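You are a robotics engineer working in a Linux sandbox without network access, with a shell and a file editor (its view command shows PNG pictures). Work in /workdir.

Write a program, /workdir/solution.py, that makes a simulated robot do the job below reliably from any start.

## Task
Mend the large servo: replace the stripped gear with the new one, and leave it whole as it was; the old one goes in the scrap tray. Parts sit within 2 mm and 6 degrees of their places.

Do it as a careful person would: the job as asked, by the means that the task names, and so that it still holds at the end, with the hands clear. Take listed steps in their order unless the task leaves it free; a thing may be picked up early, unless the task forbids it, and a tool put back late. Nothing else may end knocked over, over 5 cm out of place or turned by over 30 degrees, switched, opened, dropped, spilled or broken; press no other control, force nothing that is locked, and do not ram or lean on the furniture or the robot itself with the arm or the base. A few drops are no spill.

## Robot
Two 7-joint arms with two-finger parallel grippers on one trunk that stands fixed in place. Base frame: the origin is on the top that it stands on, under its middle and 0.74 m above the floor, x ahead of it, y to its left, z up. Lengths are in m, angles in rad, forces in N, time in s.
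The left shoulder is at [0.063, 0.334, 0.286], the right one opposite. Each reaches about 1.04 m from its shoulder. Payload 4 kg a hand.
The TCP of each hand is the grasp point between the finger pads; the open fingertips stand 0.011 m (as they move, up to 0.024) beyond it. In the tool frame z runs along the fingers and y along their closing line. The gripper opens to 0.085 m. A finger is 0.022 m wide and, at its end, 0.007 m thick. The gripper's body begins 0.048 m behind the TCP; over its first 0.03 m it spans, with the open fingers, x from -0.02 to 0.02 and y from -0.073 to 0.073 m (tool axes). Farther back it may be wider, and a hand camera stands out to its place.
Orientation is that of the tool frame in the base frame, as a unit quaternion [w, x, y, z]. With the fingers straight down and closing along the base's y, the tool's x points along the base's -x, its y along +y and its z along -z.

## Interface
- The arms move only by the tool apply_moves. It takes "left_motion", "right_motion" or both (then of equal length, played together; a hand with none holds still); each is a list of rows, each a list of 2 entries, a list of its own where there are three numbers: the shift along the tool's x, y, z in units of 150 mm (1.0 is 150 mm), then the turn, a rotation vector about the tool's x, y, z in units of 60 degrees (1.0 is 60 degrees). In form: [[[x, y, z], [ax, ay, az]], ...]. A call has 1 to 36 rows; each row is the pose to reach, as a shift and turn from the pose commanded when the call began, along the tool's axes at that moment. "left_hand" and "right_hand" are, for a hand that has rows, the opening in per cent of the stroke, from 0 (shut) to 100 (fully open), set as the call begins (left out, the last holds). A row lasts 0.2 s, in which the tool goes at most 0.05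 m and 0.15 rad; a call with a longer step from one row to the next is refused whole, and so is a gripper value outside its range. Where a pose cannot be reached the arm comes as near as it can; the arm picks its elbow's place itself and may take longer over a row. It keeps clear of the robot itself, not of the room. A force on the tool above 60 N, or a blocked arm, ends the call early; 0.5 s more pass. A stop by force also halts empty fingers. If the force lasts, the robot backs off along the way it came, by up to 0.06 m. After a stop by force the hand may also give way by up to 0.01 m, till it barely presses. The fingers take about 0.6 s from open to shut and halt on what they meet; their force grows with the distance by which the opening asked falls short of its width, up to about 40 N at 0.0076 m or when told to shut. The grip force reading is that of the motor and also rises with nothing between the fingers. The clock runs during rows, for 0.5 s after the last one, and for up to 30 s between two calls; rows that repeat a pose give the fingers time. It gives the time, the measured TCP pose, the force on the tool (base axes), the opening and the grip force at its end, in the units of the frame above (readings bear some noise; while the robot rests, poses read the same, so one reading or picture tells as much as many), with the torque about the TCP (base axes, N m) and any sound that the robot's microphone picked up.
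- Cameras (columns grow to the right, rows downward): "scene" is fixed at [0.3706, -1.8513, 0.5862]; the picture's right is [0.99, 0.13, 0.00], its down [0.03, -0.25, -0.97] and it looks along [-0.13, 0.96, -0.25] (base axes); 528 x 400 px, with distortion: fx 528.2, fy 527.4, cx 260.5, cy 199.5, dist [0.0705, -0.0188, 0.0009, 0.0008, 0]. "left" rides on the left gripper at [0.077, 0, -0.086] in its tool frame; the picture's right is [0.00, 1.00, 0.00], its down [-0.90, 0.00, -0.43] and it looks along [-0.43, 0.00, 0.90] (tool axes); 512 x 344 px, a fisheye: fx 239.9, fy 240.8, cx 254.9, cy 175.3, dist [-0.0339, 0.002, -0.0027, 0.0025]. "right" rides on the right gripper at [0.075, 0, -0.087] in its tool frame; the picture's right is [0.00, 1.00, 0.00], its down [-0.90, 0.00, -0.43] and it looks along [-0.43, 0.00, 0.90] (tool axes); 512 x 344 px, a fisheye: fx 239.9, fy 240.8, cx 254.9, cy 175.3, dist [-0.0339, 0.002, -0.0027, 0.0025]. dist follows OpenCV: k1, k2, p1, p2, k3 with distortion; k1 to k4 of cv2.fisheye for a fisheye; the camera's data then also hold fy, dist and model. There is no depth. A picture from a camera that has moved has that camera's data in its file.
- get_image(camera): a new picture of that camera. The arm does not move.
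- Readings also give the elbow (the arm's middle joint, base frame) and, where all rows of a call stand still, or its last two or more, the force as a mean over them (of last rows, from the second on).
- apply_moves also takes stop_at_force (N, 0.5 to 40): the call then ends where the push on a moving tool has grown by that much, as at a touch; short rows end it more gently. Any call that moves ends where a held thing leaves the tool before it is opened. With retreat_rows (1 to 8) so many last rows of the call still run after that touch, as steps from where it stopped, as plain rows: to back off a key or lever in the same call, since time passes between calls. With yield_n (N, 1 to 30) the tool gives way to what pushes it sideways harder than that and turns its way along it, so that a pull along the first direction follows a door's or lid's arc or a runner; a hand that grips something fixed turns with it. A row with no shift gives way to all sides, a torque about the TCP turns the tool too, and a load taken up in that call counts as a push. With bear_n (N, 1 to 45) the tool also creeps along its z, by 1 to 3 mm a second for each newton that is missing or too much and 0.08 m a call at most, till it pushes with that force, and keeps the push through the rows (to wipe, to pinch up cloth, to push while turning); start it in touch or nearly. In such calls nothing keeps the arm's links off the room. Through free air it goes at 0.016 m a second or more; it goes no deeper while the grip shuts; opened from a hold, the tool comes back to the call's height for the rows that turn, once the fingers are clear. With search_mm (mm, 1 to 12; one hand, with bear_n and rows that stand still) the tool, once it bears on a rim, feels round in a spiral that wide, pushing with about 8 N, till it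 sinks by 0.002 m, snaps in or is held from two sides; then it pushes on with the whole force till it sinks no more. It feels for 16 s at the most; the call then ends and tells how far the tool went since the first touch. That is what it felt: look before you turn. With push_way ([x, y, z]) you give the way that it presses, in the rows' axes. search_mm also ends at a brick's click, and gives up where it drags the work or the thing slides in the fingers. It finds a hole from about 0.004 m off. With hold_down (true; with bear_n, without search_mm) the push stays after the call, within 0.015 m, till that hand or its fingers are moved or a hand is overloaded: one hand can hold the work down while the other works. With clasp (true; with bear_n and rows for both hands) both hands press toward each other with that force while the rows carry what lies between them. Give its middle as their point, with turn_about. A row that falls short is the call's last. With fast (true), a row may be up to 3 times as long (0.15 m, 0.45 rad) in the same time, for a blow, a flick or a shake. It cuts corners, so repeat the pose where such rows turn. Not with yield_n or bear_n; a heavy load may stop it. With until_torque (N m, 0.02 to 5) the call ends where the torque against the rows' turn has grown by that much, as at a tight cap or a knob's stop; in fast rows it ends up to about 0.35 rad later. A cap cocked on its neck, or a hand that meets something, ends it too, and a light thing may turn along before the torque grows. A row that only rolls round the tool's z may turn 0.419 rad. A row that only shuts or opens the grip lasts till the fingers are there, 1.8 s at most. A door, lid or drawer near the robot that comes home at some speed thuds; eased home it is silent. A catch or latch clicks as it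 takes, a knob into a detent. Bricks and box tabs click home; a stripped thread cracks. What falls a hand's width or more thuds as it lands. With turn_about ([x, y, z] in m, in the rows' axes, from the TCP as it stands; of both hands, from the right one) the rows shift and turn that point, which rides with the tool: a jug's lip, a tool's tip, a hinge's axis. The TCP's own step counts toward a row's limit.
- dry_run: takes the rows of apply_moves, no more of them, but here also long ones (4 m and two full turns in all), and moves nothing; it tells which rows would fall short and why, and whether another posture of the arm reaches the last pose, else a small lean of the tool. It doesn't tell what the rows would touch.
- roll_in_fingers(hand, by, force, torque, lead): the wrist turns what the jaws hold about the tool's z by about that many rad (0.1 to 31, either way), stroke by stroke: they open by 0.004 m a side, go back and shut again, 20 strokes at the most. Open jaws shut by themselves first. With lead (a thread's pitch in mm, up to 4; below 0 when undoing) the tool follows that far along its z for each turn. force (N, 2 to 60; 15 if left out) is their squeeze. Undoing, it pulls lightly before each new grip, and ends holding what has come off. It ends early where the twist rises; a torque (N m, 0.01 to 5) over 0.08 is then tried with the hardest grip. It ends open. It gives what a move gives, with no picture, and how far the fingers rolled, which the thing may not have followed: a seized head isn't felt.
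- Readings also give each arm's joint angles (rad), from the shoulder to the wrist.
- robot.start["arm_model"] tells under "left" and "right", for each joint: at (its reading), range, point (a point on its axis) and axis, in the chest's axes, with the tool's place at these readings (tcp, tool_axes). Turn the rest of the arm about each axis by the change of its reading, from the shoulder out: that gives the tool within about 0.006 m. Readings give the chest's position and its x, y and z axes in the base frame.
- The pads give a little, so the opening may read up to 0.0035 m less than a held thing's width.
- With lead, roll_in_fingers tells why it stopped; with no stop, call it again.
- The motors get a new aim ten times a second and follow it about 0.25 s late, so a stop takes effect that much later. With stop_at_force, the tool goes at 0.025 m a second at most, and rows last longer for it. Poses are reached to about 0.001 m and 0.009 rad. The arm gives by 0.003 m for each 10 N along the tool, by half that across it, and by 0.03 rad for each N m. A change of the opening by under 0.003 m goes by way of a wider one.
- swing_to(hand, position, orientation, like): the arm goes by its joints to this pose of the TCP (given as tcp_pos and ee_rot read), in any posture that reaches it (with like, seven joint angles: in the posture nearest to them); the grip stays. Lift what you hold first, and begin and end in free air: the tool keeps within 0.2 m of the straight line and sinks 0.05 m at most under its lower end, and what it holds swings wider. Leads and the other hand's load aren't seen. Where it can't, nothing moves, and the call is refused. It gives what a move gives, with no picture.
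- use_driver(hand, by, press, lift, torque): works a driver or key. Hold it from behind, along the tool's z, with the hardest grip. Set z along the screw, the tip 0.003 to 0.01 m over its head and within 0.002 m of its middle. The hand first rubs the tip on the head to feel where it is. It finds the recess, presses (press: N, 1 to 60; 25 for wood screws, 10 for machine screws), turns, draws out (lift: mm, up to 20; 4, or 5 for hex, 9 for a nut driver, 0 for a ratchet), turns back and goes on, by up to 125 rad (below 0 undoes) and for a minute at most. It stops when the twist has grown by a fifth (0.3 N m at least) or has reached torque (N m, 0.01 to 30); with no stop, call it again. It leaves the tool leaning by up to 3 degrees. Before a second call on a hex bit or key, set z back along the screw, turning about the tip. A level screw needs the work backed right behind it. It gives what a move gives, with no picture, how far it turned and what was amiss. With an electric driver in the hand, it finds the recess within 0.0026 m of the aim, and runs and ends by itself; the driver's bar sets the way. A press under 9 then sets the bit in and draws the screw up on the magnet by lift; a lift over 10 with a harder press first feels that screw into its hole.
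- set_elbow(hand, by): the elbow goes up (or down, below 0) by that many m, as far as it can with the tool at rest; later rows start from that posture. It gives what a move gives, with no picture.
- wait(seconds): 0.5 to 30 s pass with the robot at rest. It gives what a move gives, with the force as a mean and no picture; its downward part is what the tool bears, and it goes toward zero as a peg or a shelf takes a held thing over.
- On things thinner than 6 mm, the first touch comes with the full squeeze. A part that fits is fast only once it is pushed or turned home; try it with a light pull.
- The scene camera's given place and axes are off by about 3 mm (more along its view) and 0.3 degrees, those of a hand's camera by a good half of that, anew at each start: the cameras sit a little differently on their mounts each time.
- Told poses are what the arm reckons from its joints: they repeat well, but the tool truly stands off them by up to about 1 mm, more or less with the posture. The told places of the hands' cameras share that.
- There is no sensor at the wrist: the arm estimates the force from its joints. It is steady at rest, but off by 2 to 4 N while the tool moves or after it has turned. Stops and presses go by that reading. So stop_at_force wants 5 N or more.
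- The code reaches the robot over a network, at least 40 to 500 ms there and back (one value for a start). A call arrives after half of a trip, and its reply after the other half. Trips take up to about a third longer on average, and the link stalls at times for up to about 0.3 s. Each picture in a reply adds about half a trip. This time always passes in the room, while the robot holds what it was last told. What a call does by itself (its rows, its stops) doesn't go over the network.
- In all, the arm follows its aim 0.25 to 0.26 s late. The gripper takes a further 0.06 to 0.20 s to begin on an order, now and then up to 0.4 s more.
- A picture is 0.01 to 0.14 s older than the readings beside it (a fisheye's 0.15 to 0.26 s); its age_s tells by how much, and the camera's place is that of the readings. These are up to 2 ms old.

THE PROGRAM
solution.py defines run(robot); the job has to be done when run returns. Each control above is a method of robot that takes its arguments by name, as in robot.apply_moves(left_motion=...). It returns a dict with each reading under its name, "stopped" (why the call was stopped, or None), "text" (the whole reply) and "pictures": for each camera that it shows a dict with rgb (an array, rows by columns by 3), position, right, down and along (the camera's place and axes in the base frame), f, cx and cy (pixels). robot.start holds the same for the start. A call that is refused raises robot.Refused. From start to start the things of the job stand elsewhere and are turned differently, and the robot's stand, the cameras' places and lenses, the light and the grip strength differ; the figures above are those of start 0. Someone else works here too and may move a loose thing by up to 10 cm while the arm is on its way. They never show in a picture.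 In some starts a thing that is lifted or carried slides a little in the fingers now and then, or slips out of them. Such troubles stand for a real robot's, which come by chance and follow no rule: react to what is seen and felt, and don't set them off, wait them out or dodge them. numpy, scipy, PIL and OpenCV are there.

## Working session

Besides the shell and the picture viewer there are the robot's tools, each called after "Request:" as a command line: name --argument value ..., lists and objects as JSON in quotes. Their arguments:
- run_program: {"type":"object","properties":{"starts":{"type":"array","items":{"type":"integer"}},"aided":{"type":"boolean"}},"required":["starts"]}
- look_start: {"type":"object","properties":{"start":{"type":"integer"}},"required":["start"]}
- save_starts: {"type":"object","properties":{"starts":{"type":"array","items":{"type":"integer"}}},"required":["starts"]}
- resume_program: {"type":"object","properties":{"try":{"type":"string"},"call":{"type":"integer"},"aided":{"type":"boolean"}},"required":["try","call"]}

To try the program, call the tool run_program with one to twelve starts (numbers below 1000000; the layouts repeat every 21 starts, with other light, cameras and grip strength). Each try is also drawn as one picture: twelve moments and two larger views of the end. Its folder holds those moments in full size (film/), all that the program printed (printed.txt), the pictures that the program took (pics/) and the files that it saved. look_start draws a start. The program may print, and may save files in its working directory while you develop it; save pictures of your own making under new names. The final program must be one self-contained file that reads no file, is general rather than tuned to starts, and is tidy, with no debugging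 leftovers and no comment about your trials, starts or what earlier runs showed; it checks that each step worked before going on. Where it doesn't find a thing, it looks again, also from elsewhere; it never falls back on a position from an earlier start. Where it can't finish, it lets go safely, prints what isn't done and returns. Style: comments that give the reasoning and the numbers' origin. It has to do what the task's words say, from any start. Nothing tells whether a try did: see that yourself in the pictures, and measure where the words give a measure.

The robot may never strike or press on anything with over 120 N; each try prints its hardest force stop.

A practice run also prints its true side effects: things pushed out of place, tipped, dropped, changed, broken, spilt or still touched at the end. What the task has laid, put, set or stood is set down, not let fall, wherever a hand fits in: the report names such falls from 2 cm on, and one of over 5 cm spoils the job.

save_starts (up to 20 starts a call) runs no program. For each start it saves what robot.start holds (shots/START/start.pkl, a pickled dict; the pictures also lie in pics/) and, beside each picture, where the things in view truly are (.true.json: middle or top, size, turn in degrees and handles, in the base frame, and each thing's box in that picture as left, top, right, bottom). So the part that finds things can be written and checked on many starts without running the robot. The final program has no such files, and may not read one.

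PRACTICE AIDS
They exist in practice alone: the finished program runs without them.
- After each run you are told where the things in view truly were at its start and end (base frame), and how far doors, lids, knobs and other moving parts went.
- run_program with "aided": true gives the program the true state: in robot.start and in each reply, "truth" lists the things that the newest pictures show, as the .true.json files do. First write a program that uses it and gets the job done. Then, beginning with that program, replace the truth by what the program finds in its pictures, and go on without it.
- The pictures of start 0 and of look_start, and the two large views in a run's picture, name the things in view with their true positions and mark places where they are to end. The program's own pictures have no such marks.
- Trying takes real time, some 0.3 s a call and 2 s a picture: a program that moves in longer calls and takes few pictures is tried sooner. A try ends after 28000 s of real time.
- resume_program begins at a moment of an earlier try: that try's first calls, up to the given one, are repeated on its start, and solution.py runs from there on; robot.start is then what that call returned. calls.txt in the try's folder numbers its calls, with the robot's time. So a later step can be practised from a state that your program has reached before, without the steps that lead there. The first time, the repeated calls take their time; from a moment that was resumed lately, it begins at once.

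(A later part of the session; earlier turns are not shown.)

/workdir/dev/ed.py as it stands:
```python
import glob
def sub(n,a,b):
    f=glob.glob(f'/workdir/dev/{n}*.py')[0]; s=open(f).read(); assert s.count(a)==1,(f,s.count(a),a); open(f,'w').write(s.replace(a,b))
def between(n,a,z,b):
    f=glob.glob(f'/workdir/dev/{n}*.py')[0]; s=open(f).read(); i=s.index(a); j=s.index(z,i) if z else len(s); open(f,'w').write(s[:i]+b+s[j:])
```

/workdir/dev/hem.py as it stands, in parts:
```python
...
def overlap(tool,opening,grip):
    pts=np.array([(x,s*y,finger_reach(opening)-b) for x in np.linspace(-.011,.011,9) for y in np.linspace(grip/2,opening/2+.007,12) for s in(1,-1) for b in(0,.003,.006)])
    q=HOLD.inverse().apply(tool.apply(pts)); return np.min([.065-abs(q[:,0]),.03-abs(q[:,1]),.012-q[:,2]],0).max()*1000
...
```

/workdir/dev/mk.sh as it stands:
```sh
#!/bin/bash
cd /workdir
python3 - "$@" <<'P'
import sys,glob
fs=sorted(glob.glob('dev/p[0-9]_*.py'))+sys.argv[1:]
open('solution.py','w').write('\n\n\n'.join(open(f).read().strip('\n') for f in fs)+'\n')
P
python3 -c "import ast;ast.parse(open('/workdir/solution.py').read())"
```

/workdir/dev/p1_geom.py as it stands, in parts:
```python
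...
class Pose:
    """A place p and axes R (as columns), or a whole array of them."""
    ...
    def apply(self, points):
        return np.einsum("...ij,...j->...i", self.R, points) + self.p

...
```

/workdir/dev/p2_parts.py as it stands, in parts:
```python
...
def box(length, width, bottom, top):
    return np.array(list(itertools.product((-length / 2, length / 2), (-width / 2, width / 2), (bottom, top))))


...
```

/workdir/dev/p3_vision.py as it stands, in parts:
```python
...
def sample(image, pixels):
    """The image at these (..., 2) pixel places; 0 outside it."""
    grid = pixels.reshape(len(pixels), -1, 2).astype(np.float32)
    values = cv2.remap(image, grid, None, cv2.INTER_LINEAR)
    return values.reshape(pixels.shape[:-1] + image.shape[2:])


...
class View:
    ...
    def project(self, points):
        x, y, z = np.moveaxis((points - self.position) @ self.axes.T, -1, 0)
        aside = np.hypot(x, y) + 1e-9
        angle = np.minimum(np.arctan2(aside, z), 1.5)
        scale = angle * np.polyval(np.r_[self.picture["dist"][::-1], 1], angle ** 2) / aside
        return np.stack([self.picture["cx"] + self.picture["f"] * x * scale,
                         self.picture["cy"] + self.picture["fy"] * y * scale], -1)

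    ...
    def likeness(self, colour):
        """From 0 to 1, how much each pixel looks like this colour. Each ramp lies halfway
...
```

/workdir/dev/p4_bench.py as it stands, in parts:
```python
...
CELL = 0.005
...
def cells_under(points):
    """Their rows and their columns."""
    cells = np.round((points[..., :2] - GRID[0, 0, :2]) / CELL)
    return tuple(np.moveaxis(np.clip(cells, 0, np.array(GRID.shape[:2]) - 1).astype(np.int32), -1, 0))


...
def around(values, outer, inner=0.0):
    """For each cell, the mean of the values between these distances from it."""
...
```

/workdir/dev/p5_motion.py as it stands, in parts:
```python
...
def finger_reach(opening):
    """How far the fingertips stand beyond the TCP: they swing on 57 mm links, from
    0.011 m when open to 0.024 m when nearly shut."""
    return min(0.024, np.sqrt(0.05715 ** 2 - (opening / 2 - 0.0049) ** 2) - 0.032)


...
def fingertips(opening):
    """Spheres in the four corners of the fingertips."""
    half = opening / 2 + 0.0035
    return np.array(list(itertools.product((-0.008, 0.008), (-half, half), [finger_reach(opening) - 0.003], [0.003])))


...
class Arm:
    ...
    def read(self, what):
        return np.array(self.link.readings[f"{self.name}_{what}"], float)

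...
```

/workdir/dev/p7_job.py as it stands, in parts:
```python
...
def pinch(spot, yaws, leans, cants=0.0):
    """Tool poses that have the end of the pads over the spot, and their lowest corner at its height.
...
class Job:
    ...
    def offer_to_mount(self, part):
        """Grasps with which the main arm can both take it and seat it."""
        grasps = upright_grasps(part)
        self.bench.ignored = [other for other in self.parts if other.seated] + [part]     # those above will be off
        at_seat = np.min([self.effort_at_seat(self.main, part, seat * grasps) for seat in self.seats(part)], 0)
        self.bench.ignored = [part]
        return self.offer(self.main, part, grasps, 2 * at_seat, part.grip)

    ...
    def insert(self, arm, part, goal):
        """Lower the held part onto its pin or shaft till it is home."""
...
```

```bash
cd /workdir && python3 - <<'E'
import sys; sys.path.insert(0,'dev')
from ed import *
import glob
print([f for f in glob.glob('dev/p[0-9]_*.py')])
E
grep -n "the map is blank" dev/p*.py; mkdir -p keep/v5_src && cp dev/p[0-9]_*.py keep/v5_src/
cat >> dev/hem.py <<'E'
    if os.environ.get('MAP'):
        r,c=cells_under(J.new.pose.p); print((B.carved[r-7:r+8,c-7:c+8]*100).round().astype(int))
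    if os.environ.get('PROF'):
        for yaw in range(90,181,15):
            t=(J.new.pose*pinch(np.array([0,0,.008]),np.radians([yaw]),np.zeros(1)))[0]
            pts=t.apply(np.array([[(x,s*y,.021) for y in np.linspace(.008,.023,6)] for x in(-.012,.012) for s in(1,-1)]))
            hit=B.carved[cells_under(pts)]>pts[...,2]
            seen=np.max([sample(v.likeness('bench')*v.seen,v.project(pts)) for v in V if np.linalg.norm(v.position-t.p)<.3],0)
            print('     ',yaw,'map',hit.sum(1),'views',(seen<.5).sum(1),'%.1f'%overlap(t,.03,.01))
E
N=0 PROF=1 MAP=1 python3 dev/hem.py runs/018_start139 runs/024_start1042:24;  N=0 PROF=1 python3 dev/hem.py  runs/023_start1021:25 runs/024_start1063:24 runs/024_start1084:24 runs/024_start1105:24
```

```text
['dev/p5_motion.py', 'dev/p6_scout.py', 'dev/p4_bench.py', 'dev/p7_job.py', 'dev/p1_geom.py', 'dev/p2_parts.py', 'dev/p3_vision.py']
dev/p5_motion.py:228:        if not tips_fit:     # the map is blank close round a part, so the fingers prefer where bare bench was seen
runs/018_start139 18 [0. 0. 0.] feasible 19
[[0 0 0 0 0 0 0 0 0 2 4 4 4 4 4]
 [0 0 0 0 0 0 0 0 2 4 4 4 4 4 4]
 [0 0 0 0 0 0 0 0 2 4 4 5 5 4 5]
 [0 0 0 0 0 0 0 0 4 4 4 5 5 7 5]
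 [0 0 0 0 0 0 0 0 4 4 5 5 7 7 5]
 [0 0 0 0 0 0 2 2 4 4 5 5 7 7 7]
 [0 0 0 0 0 1 2 4 4 5 5 7 7 7 7]
 [0 0 0 0 0 2 4 4 4 5 4 0 0 7 7]
 [0 0 0 0 0 0 4 4 5 5 0 0 0 0 0]
 [0 0 0 0 0 0 0 4 4 0 0 0 0 0 0]
 [0 0 0 0 0 0 0 0 0 0 0 0 0 0 0]
 [0 0 0 0 0 0 0 0 0 0 0 0 0 0 0]
 [0 0 0 0 0 0 0 0 0 0 0 0 0 0 0]
 [0 0 0 0 0 0 0 0 0 0 0 0 0 0 0]
 [0 0 0 0 0 0 0 0 0 0 0 0 0 0 0]]
      90 map [0 0 0 6] views [0 0 0 6] 4.0
      105 map [0 0 0 6] views [0 0 0 6] 4.0
      120 map [0 1 1 4] views [0 0 0 4] 3.4
      135 map [0 1 1 2] views [0 0 0 2] 0.6
      150 map [0 0 4 0] views [0 0 4 0] -1.8
      165 map [0 0 6 0] views [0 0 6 0] 3.5
      180 map [0 0 6 0] views [0 0 6 0] 4.0
runs/024_start1042 21 [-0.24  0.13 -1.54] feasible 15
[[0 0 0 0 0 0 0 0 0 2 4 4 4 5 5]
 [0 0 0 0 0 0 0 0 2 2 4 4 5 5 5]
 [0 0 0 0 0 0 0 0 2 4 4 5 5 5 5]
 [0 0 0 0 0 0 0 2 4 4 4 5 5 5 5]
 [0 0 0 0 0 0 1 2 4 4 5 5 5 7 7]
 [0 0 0 0 0 0 1 2 4 4 5 5 7 7 7]
 [0 0 0 0 0 1 2 4 4 5 0 7 7 7 7]
 [0 0 0 0 0 2 2 4 4 4 0 0 0 0 7]
 [0 0 0 0 0 0 4 4 5 5 0 0 0 0 0]
 [0 0 0 0 0 0 4 4 5 0 0 0 0 0 0]
 [0 0 0 0 0 0 0 0 0 0 0 0 0 0 0]
 [0 0 0 0 0 0 0 0 0 0 0 0 0 0 0]
 [0 0 0 0 0 0 0 0 0 0 0 0 0 0 0]
 [0 0 0 0 0 0 0 0 0 0 0 0 0 0 0]
 [0 0 0 0 0 0 0 0 0 0 0 0 0 0 0]]
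      90 map [0 0 0 6] views [0 0 0 6] 4.0
      105 map [0 0 0 6] views [0 0 0 6] 4.0
      120 map [1 1 0 4] views [0 0 0 5] 3.4
      135 map [0 1 0 4] views [1 0 0 3] 0.6
      150 map [0 0 2 2] views [1 0 6 1] -1.8
      165 map [0 0 6 0] views [1 0 6 0] 3.5
      180 map [0 1 6 0] views [1 0 6 0] 4.0
runs/023_start1021 22 [-1.23  1.95 -1.01] feasible 19
      90 map [0 0 0 6] views [0 0 0 6] 4.0
      105 map [0 0 0 6] views [0 0 0 6] 4.0
      120 map [0 0 1 4] views [0 0 0 4] 3.4
      135 map [0 0 1 2] views [0 0 1 2] 0.6
      150 map [0 0 4 0] views [1 0 6 0] -1.8
      165 map [0 0 6 0] views [0 0 6 0] 3.5
      180 map [1 0 6 0] views [0 0 6 0] 4.0
runs/024_start1063 21 [-2.54  0.81 -2.35] feasible 15
      90 map [0 0 0 6] views [0 0 0 6] 4.0
      105 map [0 0 0 6] views [0 0 0 6] 4.0
      120 map [0 0 0 4] views [0 0 0 4] 3.4
      135 map [0 0 0 2] views [0 0 1 3] 0.6
      150 map [0 0 3 0] views [2 0 6 0] -1.8
      165 map [0 0 6 0] views [1 0 6 0] 3.5
      180 map [0 0 6 0] views [0 0 6 0] 4.0
runs/024_start1084 21 [ 0.81  0.98 -3.54] feasible 13
      90 map [0 0 0 6] views [0 0 0 6] 4.0
      105 map [0 0 0 6] views [0 0 0 6] 4.0
      120 map [0 0 0 4] views [0 0 0 4] 3.4
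      135 map [0 0 1 2] views [0 0 1 2] 0.6
      150 map [0 0 2 0] views [0 0 6 0] -1.8
      165 map [0 0 6 0] views [0 0 6 0] 3.5
      180 map [0 0 6 0] views [0 0 6 0] 4.0
runs/024_start1105 21 [-1.08  0.11 -1.13] feasible 15
      90 map [0 0 1 6] views [0 0 0 6] 4.0
      105 map [0 0 2 6] views [0 0 0 6] 4.0
      120 map [0 1 1 4] views [0 0 0 4] 3.4
      135 map [0 1 1 2] views [0 0 0 2] 0.6
      150 map [0 0 4 0] views [0 0 6 0] -1.8
      165 map [0 0 6 0] views [0 0 6 0] 3.5
      180 map [1 0 6 0] views [0 0 6 0] 4.0
```

```bash
cd /workdir && python3 - <<'E'
s=open('dev/hem.py').read()
s=s[:s.index("    if os.environ.get('PROF')")]+'''    if os.environ.get('PROF'):
        ys=np.arange(75,181,7.5); T=J.new.pose*pinch(np.array([0,0,.008]),np.radians(ys),0*ys)
        print('  yaw    ',' '.join('%5.0f'%y for y in ys)); print('  overlap',' '.join('%5.1f'%overlap(t,.03,.01) for t in T))
        pts=T[:,None].apply(np.vstack([fingertips(w)[:,:3] for w in (.022,.03,.038)]))
        for r in (.008,.011):
            occ=around(B.carved>.01,r)[cells_under(pts)]
            print('  max %.0f '%(r*1000),' '.join('%5.2f'%y for y in occ.max(1))); print('  sq  %.0f '%(r*1000),' '.join('%5.2f'%y for y in (occ**2).sum(1)))
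'''
open('dev/hem.py','w').write(s)
E
N=0 PROF=1 python3 dev/hem.py runs/018_start139 runs/024_start1042:24 runs/023_start1021:25 runs/024_start1063:24 runs/024_start1084:24 runs/024_start1105:24
```

```text
runs/018_start139 18 [0. 0. 0.] feasible 19
  yaw        75    82    90    98   105   112   120   128   135   142   150   158   165   172   180
  overlap   4.0   4.0   4.0   4.0   4.0   4.0   3.4   2.3   0.6  -0.8  -1.8   1.0   3.5   4.0   4.0
  max 8   1.00  1.00  1.00  1.00  0.78  0.78  0.56  0.56  0.22  0.44  0.44  0.44  0.78  0.89  1.00
  sq  8   3.59  3.06  3.07  2.49  1.62  0.95  0.64  0.48  0.14  0.31  0.49  0.74  1.48  2.09  3.16
  max 11   1.00  1.00  0.92  0.92  0.77  0.77  0.54  0.54  0.31  0.54  0.54  0.54  0.77  0.85  1.00
  sq  11   3.64  2.85  2.73  2.16  1.66  1.05  0.74  0.56  0.31  0.53  0.75  1.07  1.66  2.10  2.99
runs/024_start1042 21 [-0.24  0.13 -1.54] feasible 15
  yaw        75    82    90    98   105   112   120   128   135   142   150   158   165   172   180
  overlap   4.0   4.0   4.0   4.0   4.0   4.0   3.4   2.3   0.6  -0.8  -1.8   1.0   3.5   4.0   4.0
  max 8   1.00  1.00  1.00  1.00  1.00  1.00  0.67  0.67  0.33  0.33  0.33  0.33  0.56  0.67  1.00
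  sq  8   3.85  3.21  3.23  2.68  2.53  1.64  1.09  0.62  0.22  0.20  0.23  0.33  0.77  1.25  2.65
  max 11   1.00  1.00  1.00  1.00  0.92  0.92  0.62  0.62  0.38  0.38  0.38  0.38  0.62  0.69  0.92
  sq  11   3.61  3.26  3.17  2.60  2.24  1.54  1.06  0.59  0.33  0.36  0.40  0.53  1.02  1.36  2.41
runs/023_start1021 22 [-1.23  1.95 -1.01] feasible 19
  yaw        75    82    90    98   105   112   120   128   135   142   150   158   165   172   180
  overlap   4.0   4.0   4.0   4.0   4.0   4.0   3.4   2.3   0.6  -0.8  -1.8   1.0   3.5   4.0   4.0
  max 8   1.00  1.00  1.00  1.00  0.78  0.78  0.44  0.44  0.33  0.44  0.44  0.44  0.78  0.89  1.00
  sq  8   3.38  2.85  2.47  2.10  1.23  0.79  0.37  0.51  0.15  0.33  0.48  0.80  1.47  2.06  3.22
  max 11   1.00  1.00  0.92  0.92  0.69  0.69  0.46  0.46  0.31  0.54  0.54  0.54  0.77  0.85  1.00
  sq  11   3.46  2.69  2.31  1.91  1.17  0.78  0.51  0.56  0.28  0.53  0.72  1.09  1.60  2.04  3.01
runs/024_start1063 21 [-2.54  0.81 -2.35] feasible 15
  yaw        75    82    90    98   105   112   120   128   135   142   150   158   165   172   180
  overlap   4.0   4.0   4.0   4.0   4.0   4.0   3.4   2.3   0.6  -0.8  -1.8   1.0   3.5   4.0   4.0
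  max 8   1.00  1.00  1.00  1.00  0.78  0.78  0.44  0.44  0.22  0.22  0.22  0.44  0.56  0.78  1.00
  sq  8   3.21  3.02  2.83  2.35  1.43  0.84  0.43  0.30  0.06  0.10  0.14  0.41  0.84  1.38  2.64
  max 11   1.00  1.00  0.92  0.92  0.77  0.77  0.46  0.46  0.23  0.38  0.38  0.46  0.62  0.69  0.92
  sq  11   3.07  2.79  2.53  2.07  1.37  0.90  0.52  0.34  0.17  0.30  0.40  0.66  1.02  1.40  2.40
runs/024_start1084 21 [ 0.81  0.98 -3.54] feasible 13
  yaw        75    82    90    98   105   112   120   128   135   142   150   158   165   172   180
  overlap   4.0   4.0   4.0   4.0   4.0   4.0   3.4   2.3   0.6  -0.8  -1.8   1.0   3.5   4.0   4.0
  max 8   1.00  1.00  1.00  1.00  0.78  0.78  0.44  0.44  0.22  0.22  0.22  0.33  0.56  0.67  0.89
  sq  8   3.11  2.81  2.43  2.02  1.19  0.74  0.33  0.30  0.06  0.10  0.14  0.32  0.75  1.22  2.43
  max 11   1.00  1.00  0.92  0.92  0.69  0.69  0.46  0.46  0.23  0.38  0.38  0.38  0.62  0.69  0.85
  sq  11   3.13  2.65  2.27  1.85  1.09  0.70  0.44  0.38  0.13  0.28  0.40  0.60  0.96  1.40  2.28
runs/024_start1105 21 [-1.08  0.11 -1.13] feasible 15
  yaw        75    82    90    98   105   112   120   128   135   142   150   158   165   172   180
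  overlap   4.0   4.0   4.0   4.0   4.0   4.0   3.4   2.3   0.6  -0.8  -1.8   1.0   3.5   4.0   4.0
  max 8   1.00  1.00  1.00  1.00  0.78  0.78  0.44  0.56  0.33  0.56  0.56  0.56  0.78  0.89  1.00
  sq  8   3.48  3.06  2.86  2.42  1.54  0.95  0.54  0.65  0.23  0.49  0.72  1.15  1.56  2.16  3.40
  max 11   1.00  1.00  0.92  0.92  0.77  0.77  0.46  0.54  0.31  0.62  0.62  0.62  0.77  0.92  1.00
  sq  11   3.57  2.83  2.57  2.12  1.54  1.08  0.70  0.69  0.38  0.71  0.96  1.40  1.73  2.31  3.19
```

```bash
cd /workdir && python3 - <<'E'
import sys; sys.path.insert(0,'dev')
from ed import *
between('p5',"        if not tips_fit:     # the map is blank","        return np.where(free & (room > 0)",
'''        if not tips_fit:
            # The map is blank close round a part, so each corner of the fingertips prefers to have
            # bare bench all round it. That turns the closing line along whatever the part lies against.
            patch = CELL * np.array(list(itertools.product((-1, 0, 1), (-1, 0, 1), [0])))
            beside = tools[:, None, None].apply(fingertips(opening)[:, None, :3] + patch)
            cost += 8 * (self.bench.carved[cells_under(beside)] > beside[..., 2]).mean(2).max(1)
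''')
E
N=4 python3 dev/hem.py runs/018_start139 runs/024_start1042:24 runs/023_start1021:25 runs/024_start1063:24 runs/024_start1084:24 runs/024_start1105:24
```

```text
runs/018_start139 18 [0. 0. 0.] feasible 19
   yaw  135 lean   0 effort 1.7 overlap 0.6 mm
   yaw  120 lean   0 effort 1.8 overlap 3.4 mm
   yaw  -45 lean   0 effort 2.3 overlap 0.6 mm
   yaw  -60 lean   0 effort 3.8 overlap 3.4 mm
runs/024_start1042 21 [-0.24  0.13 -1.54] feasible 15
   yaw  135 lean   0 effort 2.5 overlap 0.6 mm
   yaw  150 lean   0 effort 3.1 overlap -1.8 mm
   yaw  -45 lean   0 effort 3.2 overlap 0.6 mm
   yaw  -30 lean   0 effort 3.5 overlap -1.8 mm
runs/023_start1021 22 [-1.23  1.95 -1.01] feasible 19
   yaw  120 lean   0 effort 0.9 overlap 3.4 mm
   yaw  135 lean   0 effort 1.7 overlap 0.6 mm
   yaw  -45 lean   0 effort 2.3 overlap 0.6 mm
   yaw  -60 lean   0 effort 2.9 overlap 3.4 mm
runs/024_start1063 21 [-2.54  0.81 -2.35] feasible 15
   yaw  135 lean   0 effort 0.8 overlap 0.6 mm
   yaw  -45 lean   0 effort 1.4 overlap 0.6 mm
   yaw  120 lean   0 effort 1.8 overlap 3.4 mm
   yaw  -60 lean   0 effort 3.8 overlap 3.4 mm
runs/024_start1084 21 [ 0.81  0.98 -3.54] feasible 13
   yaw  135 lean   0 effort 0.8 overlap 0.6 mm
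   yaw  120 lean   0 effort 0.9 overlap 3.4 mm
   yaw  -45 lean   0 effort 1.4 overlap 0.6 mm
   yaw  -60 lean   0 effort 2.9 overlap 3.4 mm
runs/024_start1105 21 [-1.08  0.11 -1.13] feasible 15
   yaw  120 lean   0 effort 1.8 overlap 3.4 mm
   yaw  135 lean   0 effort 2.5 overlap 0.6 mm
   yaw  -45 lean   0 effort 3.2 overlap 0.6 mm
   yaw  -60 lean   0 effort 3.8 overlap 3.4 mm
```

```bash
cd /workdir && python3 - <<'E'
s=open('dev/hem.py').read()
s=s[:s.index("    if os.environ.get('PROF')")]+'''    if os.environ.get('PROF'):
        RES=globals().setdefault('RES',{})
        keep=B.carved
        for dx,dy in itertools.product((-.001,0,.001),repeat=2):
            J.new.pose=Pose([.0445+dx,.107+dy,0]); o=J.offer_to_mount(J.new); T=J.new.pose*o.grasps
            ok=np.isfinite(o.efforts); T=T[ok]
            def share(pts,patch): 
                b=T[:,None,None].apply(pts[:,None]+patch); return (B.carved[cells_under(b)]>b[...,2]).mean(2)
            P=lambda a,b:CELL*np.array(list(itertools.product(a,b,[0])))
            t3=(-1,0,1); t5=(-1,-.5,0,.5,1); tips=fingertips(.03)[:,:3]
            base=o.efforts[ok]-8*share(tips,P(t3,t3)).max(1)
            for name,c in {'now':8*share(tips,P(t3,t3)).max(1),'x11':8*share(tips*[1.4,1,1],P(t3,t3)).max(1),'x11 fine':8*share(tips*[1.4,1,1],P(t5,t5)).max(1),
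                'in':8*share(fingertips(.023)[:,:3],P(t3,t3)).max(1),'in x11':8*share(fingertips(.023)[:,:3]*[1.4,1,1],P(t3,t3)).max(1),
                'both':8*share(np.vstack([tips,fingertips(.022)[:,:3]]),P(t3,t3)).max(1),'both x11':8*share(np.vstack([tips,fingertips(.022)[:,:3]])*[1.4,1,1],P(t3,t3)).max(1)}.items():
                RES.setdefault(name,[]).append(round(np.degrees(T[np.argmin(base+c)].yaw))%180)
if os.environ.get('PROF'):
    from collections import Counter
    for k,v in RES.items(): print(k,sorted(Counter(v).items()))
'''
open('dev/hem.py','w').write(s)
E
N=0 PROF=1 python3 dev/hem.py runs/018_start139 runs/024_start1042:24 runs/023_start1021:25 runs/024_start1063:24 runs/024_start1084:24 runs/024_start1105:24
```

```text
runs/018_start139 18 [0. 0. 0.] feasible 19
runs/024_start1042 21 [-0.24  0.13 -1.54] feasible 15
runs/023_start1021 22 [-1.23  1.95 -1.01] feasible 19
runs/024_start1063 21 [-2.54  0.81 -2.35] feasible 15
runs/024_start1084 21 [ 0.81  0.98 -3.54] feasible 13
runs/024_start1105 21 [-1.08  0.11 -1.13] feasible 15
now [(120, 14), (135, 39), (150, 1)]
x11 [(120, 9), (135, 45)]
x11 fine [(135, 52), (150, 2)]
in [(120, 10), (135, 40), (150, 4)]
in x11 [(120, 5), (135, 44), (150, 5)]
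both [(120, 4), (135, 47), (150, 3)]
both x11 [(120, 7), (135, 42), (150, 5)]
```

```bash
cd /workdir && python3 - <<'E'
import sys; sys.path.insert(0,'dev')
from ed import *
between('p5',"            patch = CELL * np.array","            cost += 8 * (self.bench.carved",
'''            corners = box(0.022, opening + 0.007, 0, finger_reach(opening) - 0.003)[1::2]
            across = np.linspace(-CELL, CELL, 5)
            beside = tools[:, None, None].apply(corners[:, None] + list(itertools.product(across, across, [0])))
''')
E
N=2 python3 dev/hem.py runs/018_start139 runs/024_start1042:24 runs/023_start1021:25 runs/024_start1063:24 runs/024_start1084:24 runs/024_start1105:24; timeout 560 python3 dev/fake.py $(seq 0 20) 2>&1 | cut -c1-200
```

```text
runs/018_start139 18 [0. 0. 0.] feasible 19
   yaw  135 lean   0 effort 1.1 overlap 0.6 mm
   yaw  -45 lean   0 effort 1.7 overlap 0.6 mm
runs/024_start1042 21 [-0.24  0.13 -1.54] feasible 15
   yaw  135 lean   0 effort 2.7 overlap 0.6 mm
   yaw  -45 lean   0 effort 3.3 overlap 0.6 mm
runs/023_start1021 22 [-1.23  1.95 -1.01] feasible 19
   yaw  135 lean   0 effort 1.1 overlap 0.6 mm
   yaw  -45 lean   0 effort 1.7 overlap 0.6 mm
runs/024_start1063 21 [-2.54  0.81 -2.35] feasible 15
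   yaw  135 lean   0 effort 1.1 overlap 0.6 mm
   yaw  -45 lean   0 effort 1.7 overlap 0.6 mm
runs/024_start1084 21 [ 0.81  0.98 -3.54] feasible 13
   yaw  135 lean   0 effort 1.1 overlap 0.6 mm
   yaw  -45 lean   0 effort 1.7 overlap 0.6 mm
runs/024_start1105 21 [-1.08  0.11 -1.13] feasible 15
   yaw  135 lean   0 effort 1.1 overlap 0.6 mm
   yaw  -45 lean   0 effort 1.7 overlap 0.6 mm
0(0) OK 318s cpu 18 pics 38 carries 9 Done 
1(1) OK 273s cpu 11 pics 32 carries 8 Done 
2(2) OK 276s cpu 14 pics 34 carries 8 Done 
3(3) OK 288s cpu 15 pics 34 carries 9 Done 
4(4) OK 270s cpu 13 pics 32 carries 8 Done 
5(5) OK 311s cpu 15 pics 32 carries 8 Done 
6(6) OK 283s cpu 13 pics 32 carries 8 Done 
7(7) OK 266s cpu 12 pics 32 carries 8 Done 
8(8) OK 265s cpu 13 pics 32 carries 8 Done 
9(9) OK 257s cpu 14 pics 32 carries 8 Done 
10(10) OK 260s cpu 14 pics 33 carries 8 Done 
11(11) OK 308s cpu 18 pics 37 carries 9 Done 
12(12) OK 307s cpu 18 pics 39 carries 9 Done 
13(13) OK 260s cpu 14 pics 33 carries 8 Done 
14(14) OK 270s cpu 14 pics 32 carries 8 Done 
15(15) OK 301s cpu 13 pics 32 carries 8 Done 
16(16) OK 296s cpu 13 pics 32 carries 8 Done 
17(17) OK 270s cpu 15 pics 33 carries 9 Done 
18(18) OK 281s cpu 13 pics 33 carries 9 Done 
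19(19) OK 264s cpu 12 pics 32 carries 8 Done 
20(20) OK 279s cpu 12 pics 33 carries 8 Done 
```

```bash
cd /workdir && timeout 570 python3 dev/fake.py slip $(seq 21 41) 2>&1 | cut -c1-190
```

```text
21(0) OK 412s cpu 35 pics 53 carries 12 slip output gear 90 the output gear slipped out of the fingers. the fingers shut to 19.2 mm, which isn't the new gear. Done 
22(1) OK 380s cpu 26 pics 47 carries 10 slip output gear 113 the output gear slipped out of the fingers. Done 
23(2) OK 271s cpu 13 pics 33 carries 8 slip stripped gear 90 the stripped gear slipped out of the fingers. Done 
24(3) OK 350s cpu 23 pics 44 carries 11 slip new gear 90 the new gear slipped out of the fingers. Done 
25(4) OK 327s cpu 25 pics 42 carries 9 slip output gear 90 the output gear slipped out of the fingers. Done 
26(5) OK 306s cpu 11 pics 33 carries 8 Done 
27(6) OK 383s cpu 23 pics 44 carries 11 slip gear cover 90 the gear cover slipped out of the fingers. Done 
28(7) OK 305s cpu 17 pics 39 carries 9 slip stripped gear 90 the stripped gear slipped out of the fingers. Done 
29(8) OK 451s cpu 39 pics 72 carries 8 slip stripped gear 90 the stripped gear slipped out of the fingers. Done 
30(9) OK 338s cpu 23 pics 46 carries 10 slip drive wheel 90 the drive wheel slipped out of the fingers. Done 
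31(10) OK 320s cpu 20 pics 41 carries 9 slip gear cover 90 the gear cover slipped out of the fingers. Done 
32(11) OK 411s cpu 34 pics 52 carries 12 slip gear cover 90 the gear cover slipped out of the fingers. Done 
33(12) OK 403s cpu 28 pics 53 carries 12 slip drive wheel 90 the drive wheel slipped out of the fingers. Done 
34(13) OK 307s cpu 21 pics 41 carries 9 slip drive wheel 49 the drive wheel slipped out of the fingers. Done 
35(14) OK 325s cpu 16 pics 40 carries 9 slip stripped gear 90 the stripped gear slipped out of the fingers. Done 
36(15) OK 303s cpu 11 pics 32 carries 8 Done 
37(16) OK 296s cpu 12 pics 32 carries 8 Done 
38(17) OK 390s cpu 33 pics 49 carries 12 slip gear cover 90 the gear cover slipped out of the fingers. Done 
39(18) OK 421s cpu 31 pics 54 carries 13 slip drive wheel 180 the drive wheel slipped out of the fingers. Done 
40(19) OK 434s cpu 39 pics 58 carries 13 slip gear cover 177 the gear cover slipped out of the fingers. Done 
41(20) OK 270s cpu 13 pics 32 carries 8 Done 
```

```bash
cd /workdir && timeout 570 python3 dev/fake.py move $(seq 42 62) 2>&1 | cut -c1-150; bash dev/mk.sh; diff keep/v5.py solution.py; awk 'length>120' solution.py | wc -l; cp solution.py keep/v6.py
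```

```text
42(0) OK 324s cpu 20 pics 38 carries 9 Done 
43(1) OK 265s cpu 14 pics 34 carries 8 Done 
44(2) OK 300s cpu 17 pics 41 carries 8 Done 
45(3) OK 284s cpu 14 pics 33 carries 9 Done 
46(4) OK 269s cpu 12 pics 32 carries 8 Done 
47(5) OK 309s cpu 12 pics 33 carries 8 Done 
48(6) OK 290s cpu 12 pics 34 carries 8 Done 
49(7) OK 287s cpu 16 pics 37 carries 8 the output gear is no longer where it was. Done 
50(8) OK 262s cpu 12 pics 32 carries 8 Done 
51(9) OK 269s cpu 17 pics 37 carries 8 the drive wheel is no longer where it was. Done 
52(10) OK 266s cpu 13 pics 33 carries 8 Done 
53(11) OK 291s cpu 20 pics 37 carries 9 Done 
54(12) OK 348s cpu 31 pics 49 carries 10 the drive wheel is no longer where it was. Done 
55(13) OK 254s cpu 15 pics 33 carries 8 Done 
56(14) OK 286s cpu 16 pics 37 carries 8 the scrap tray is no longer where it was. Done 
57(15) OK 307s cpu 17 pics 38 carries 8 the output gear is no longer where it was. Done 
58(16) OK 331s cpu 19 pics 38 carries 8 the drive wheel is no longer where it was. Done 
59(17) OK 273s cpu 15 pics 34 carries 9 Done 
60(18) OK 312s cpu 18 pics 39 carries 9 the drive wheel is no longer where it was. Done 
61(19) OK 261s cpu 11 pics 32 carries 8 Done 
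62(20) OK 284s cpu 18 pics 37 carries 8 the new gear is no longer where it was. Done 
827,829c827,833
<         if not tips_fit:     # the map is blank close round a part, so the fingers prefer where bare bench was seen
<             beside = tools[:, None].apply(fingertips(opening + 0.008)[:, :3])
<             cost += 2 * (self.bench.carved[cells_under(beside)] > beside[..., 2]).sum(1)
---
>         if not tips_fit:
>             # The map is blank close round a part, so each corner of the fingertips prefers to have
>             # bare bench all round it. That turns the closing line along whatever the part lies against.
>             corners = box(0.022, opening + 0.007, 0, finger_reach(opening) - 0.003)[1::2]
>             across = np.linspace(-CELL, CELL, 5)
>             beside = tools[:, None, None].apply(corners[:, None] + list(itertools.product(across, across, [0])))
>             cost += 8 * (self.bench.carved[cells_under(beside)] > beside[..., 2]).mean(2).max(1)
0
```

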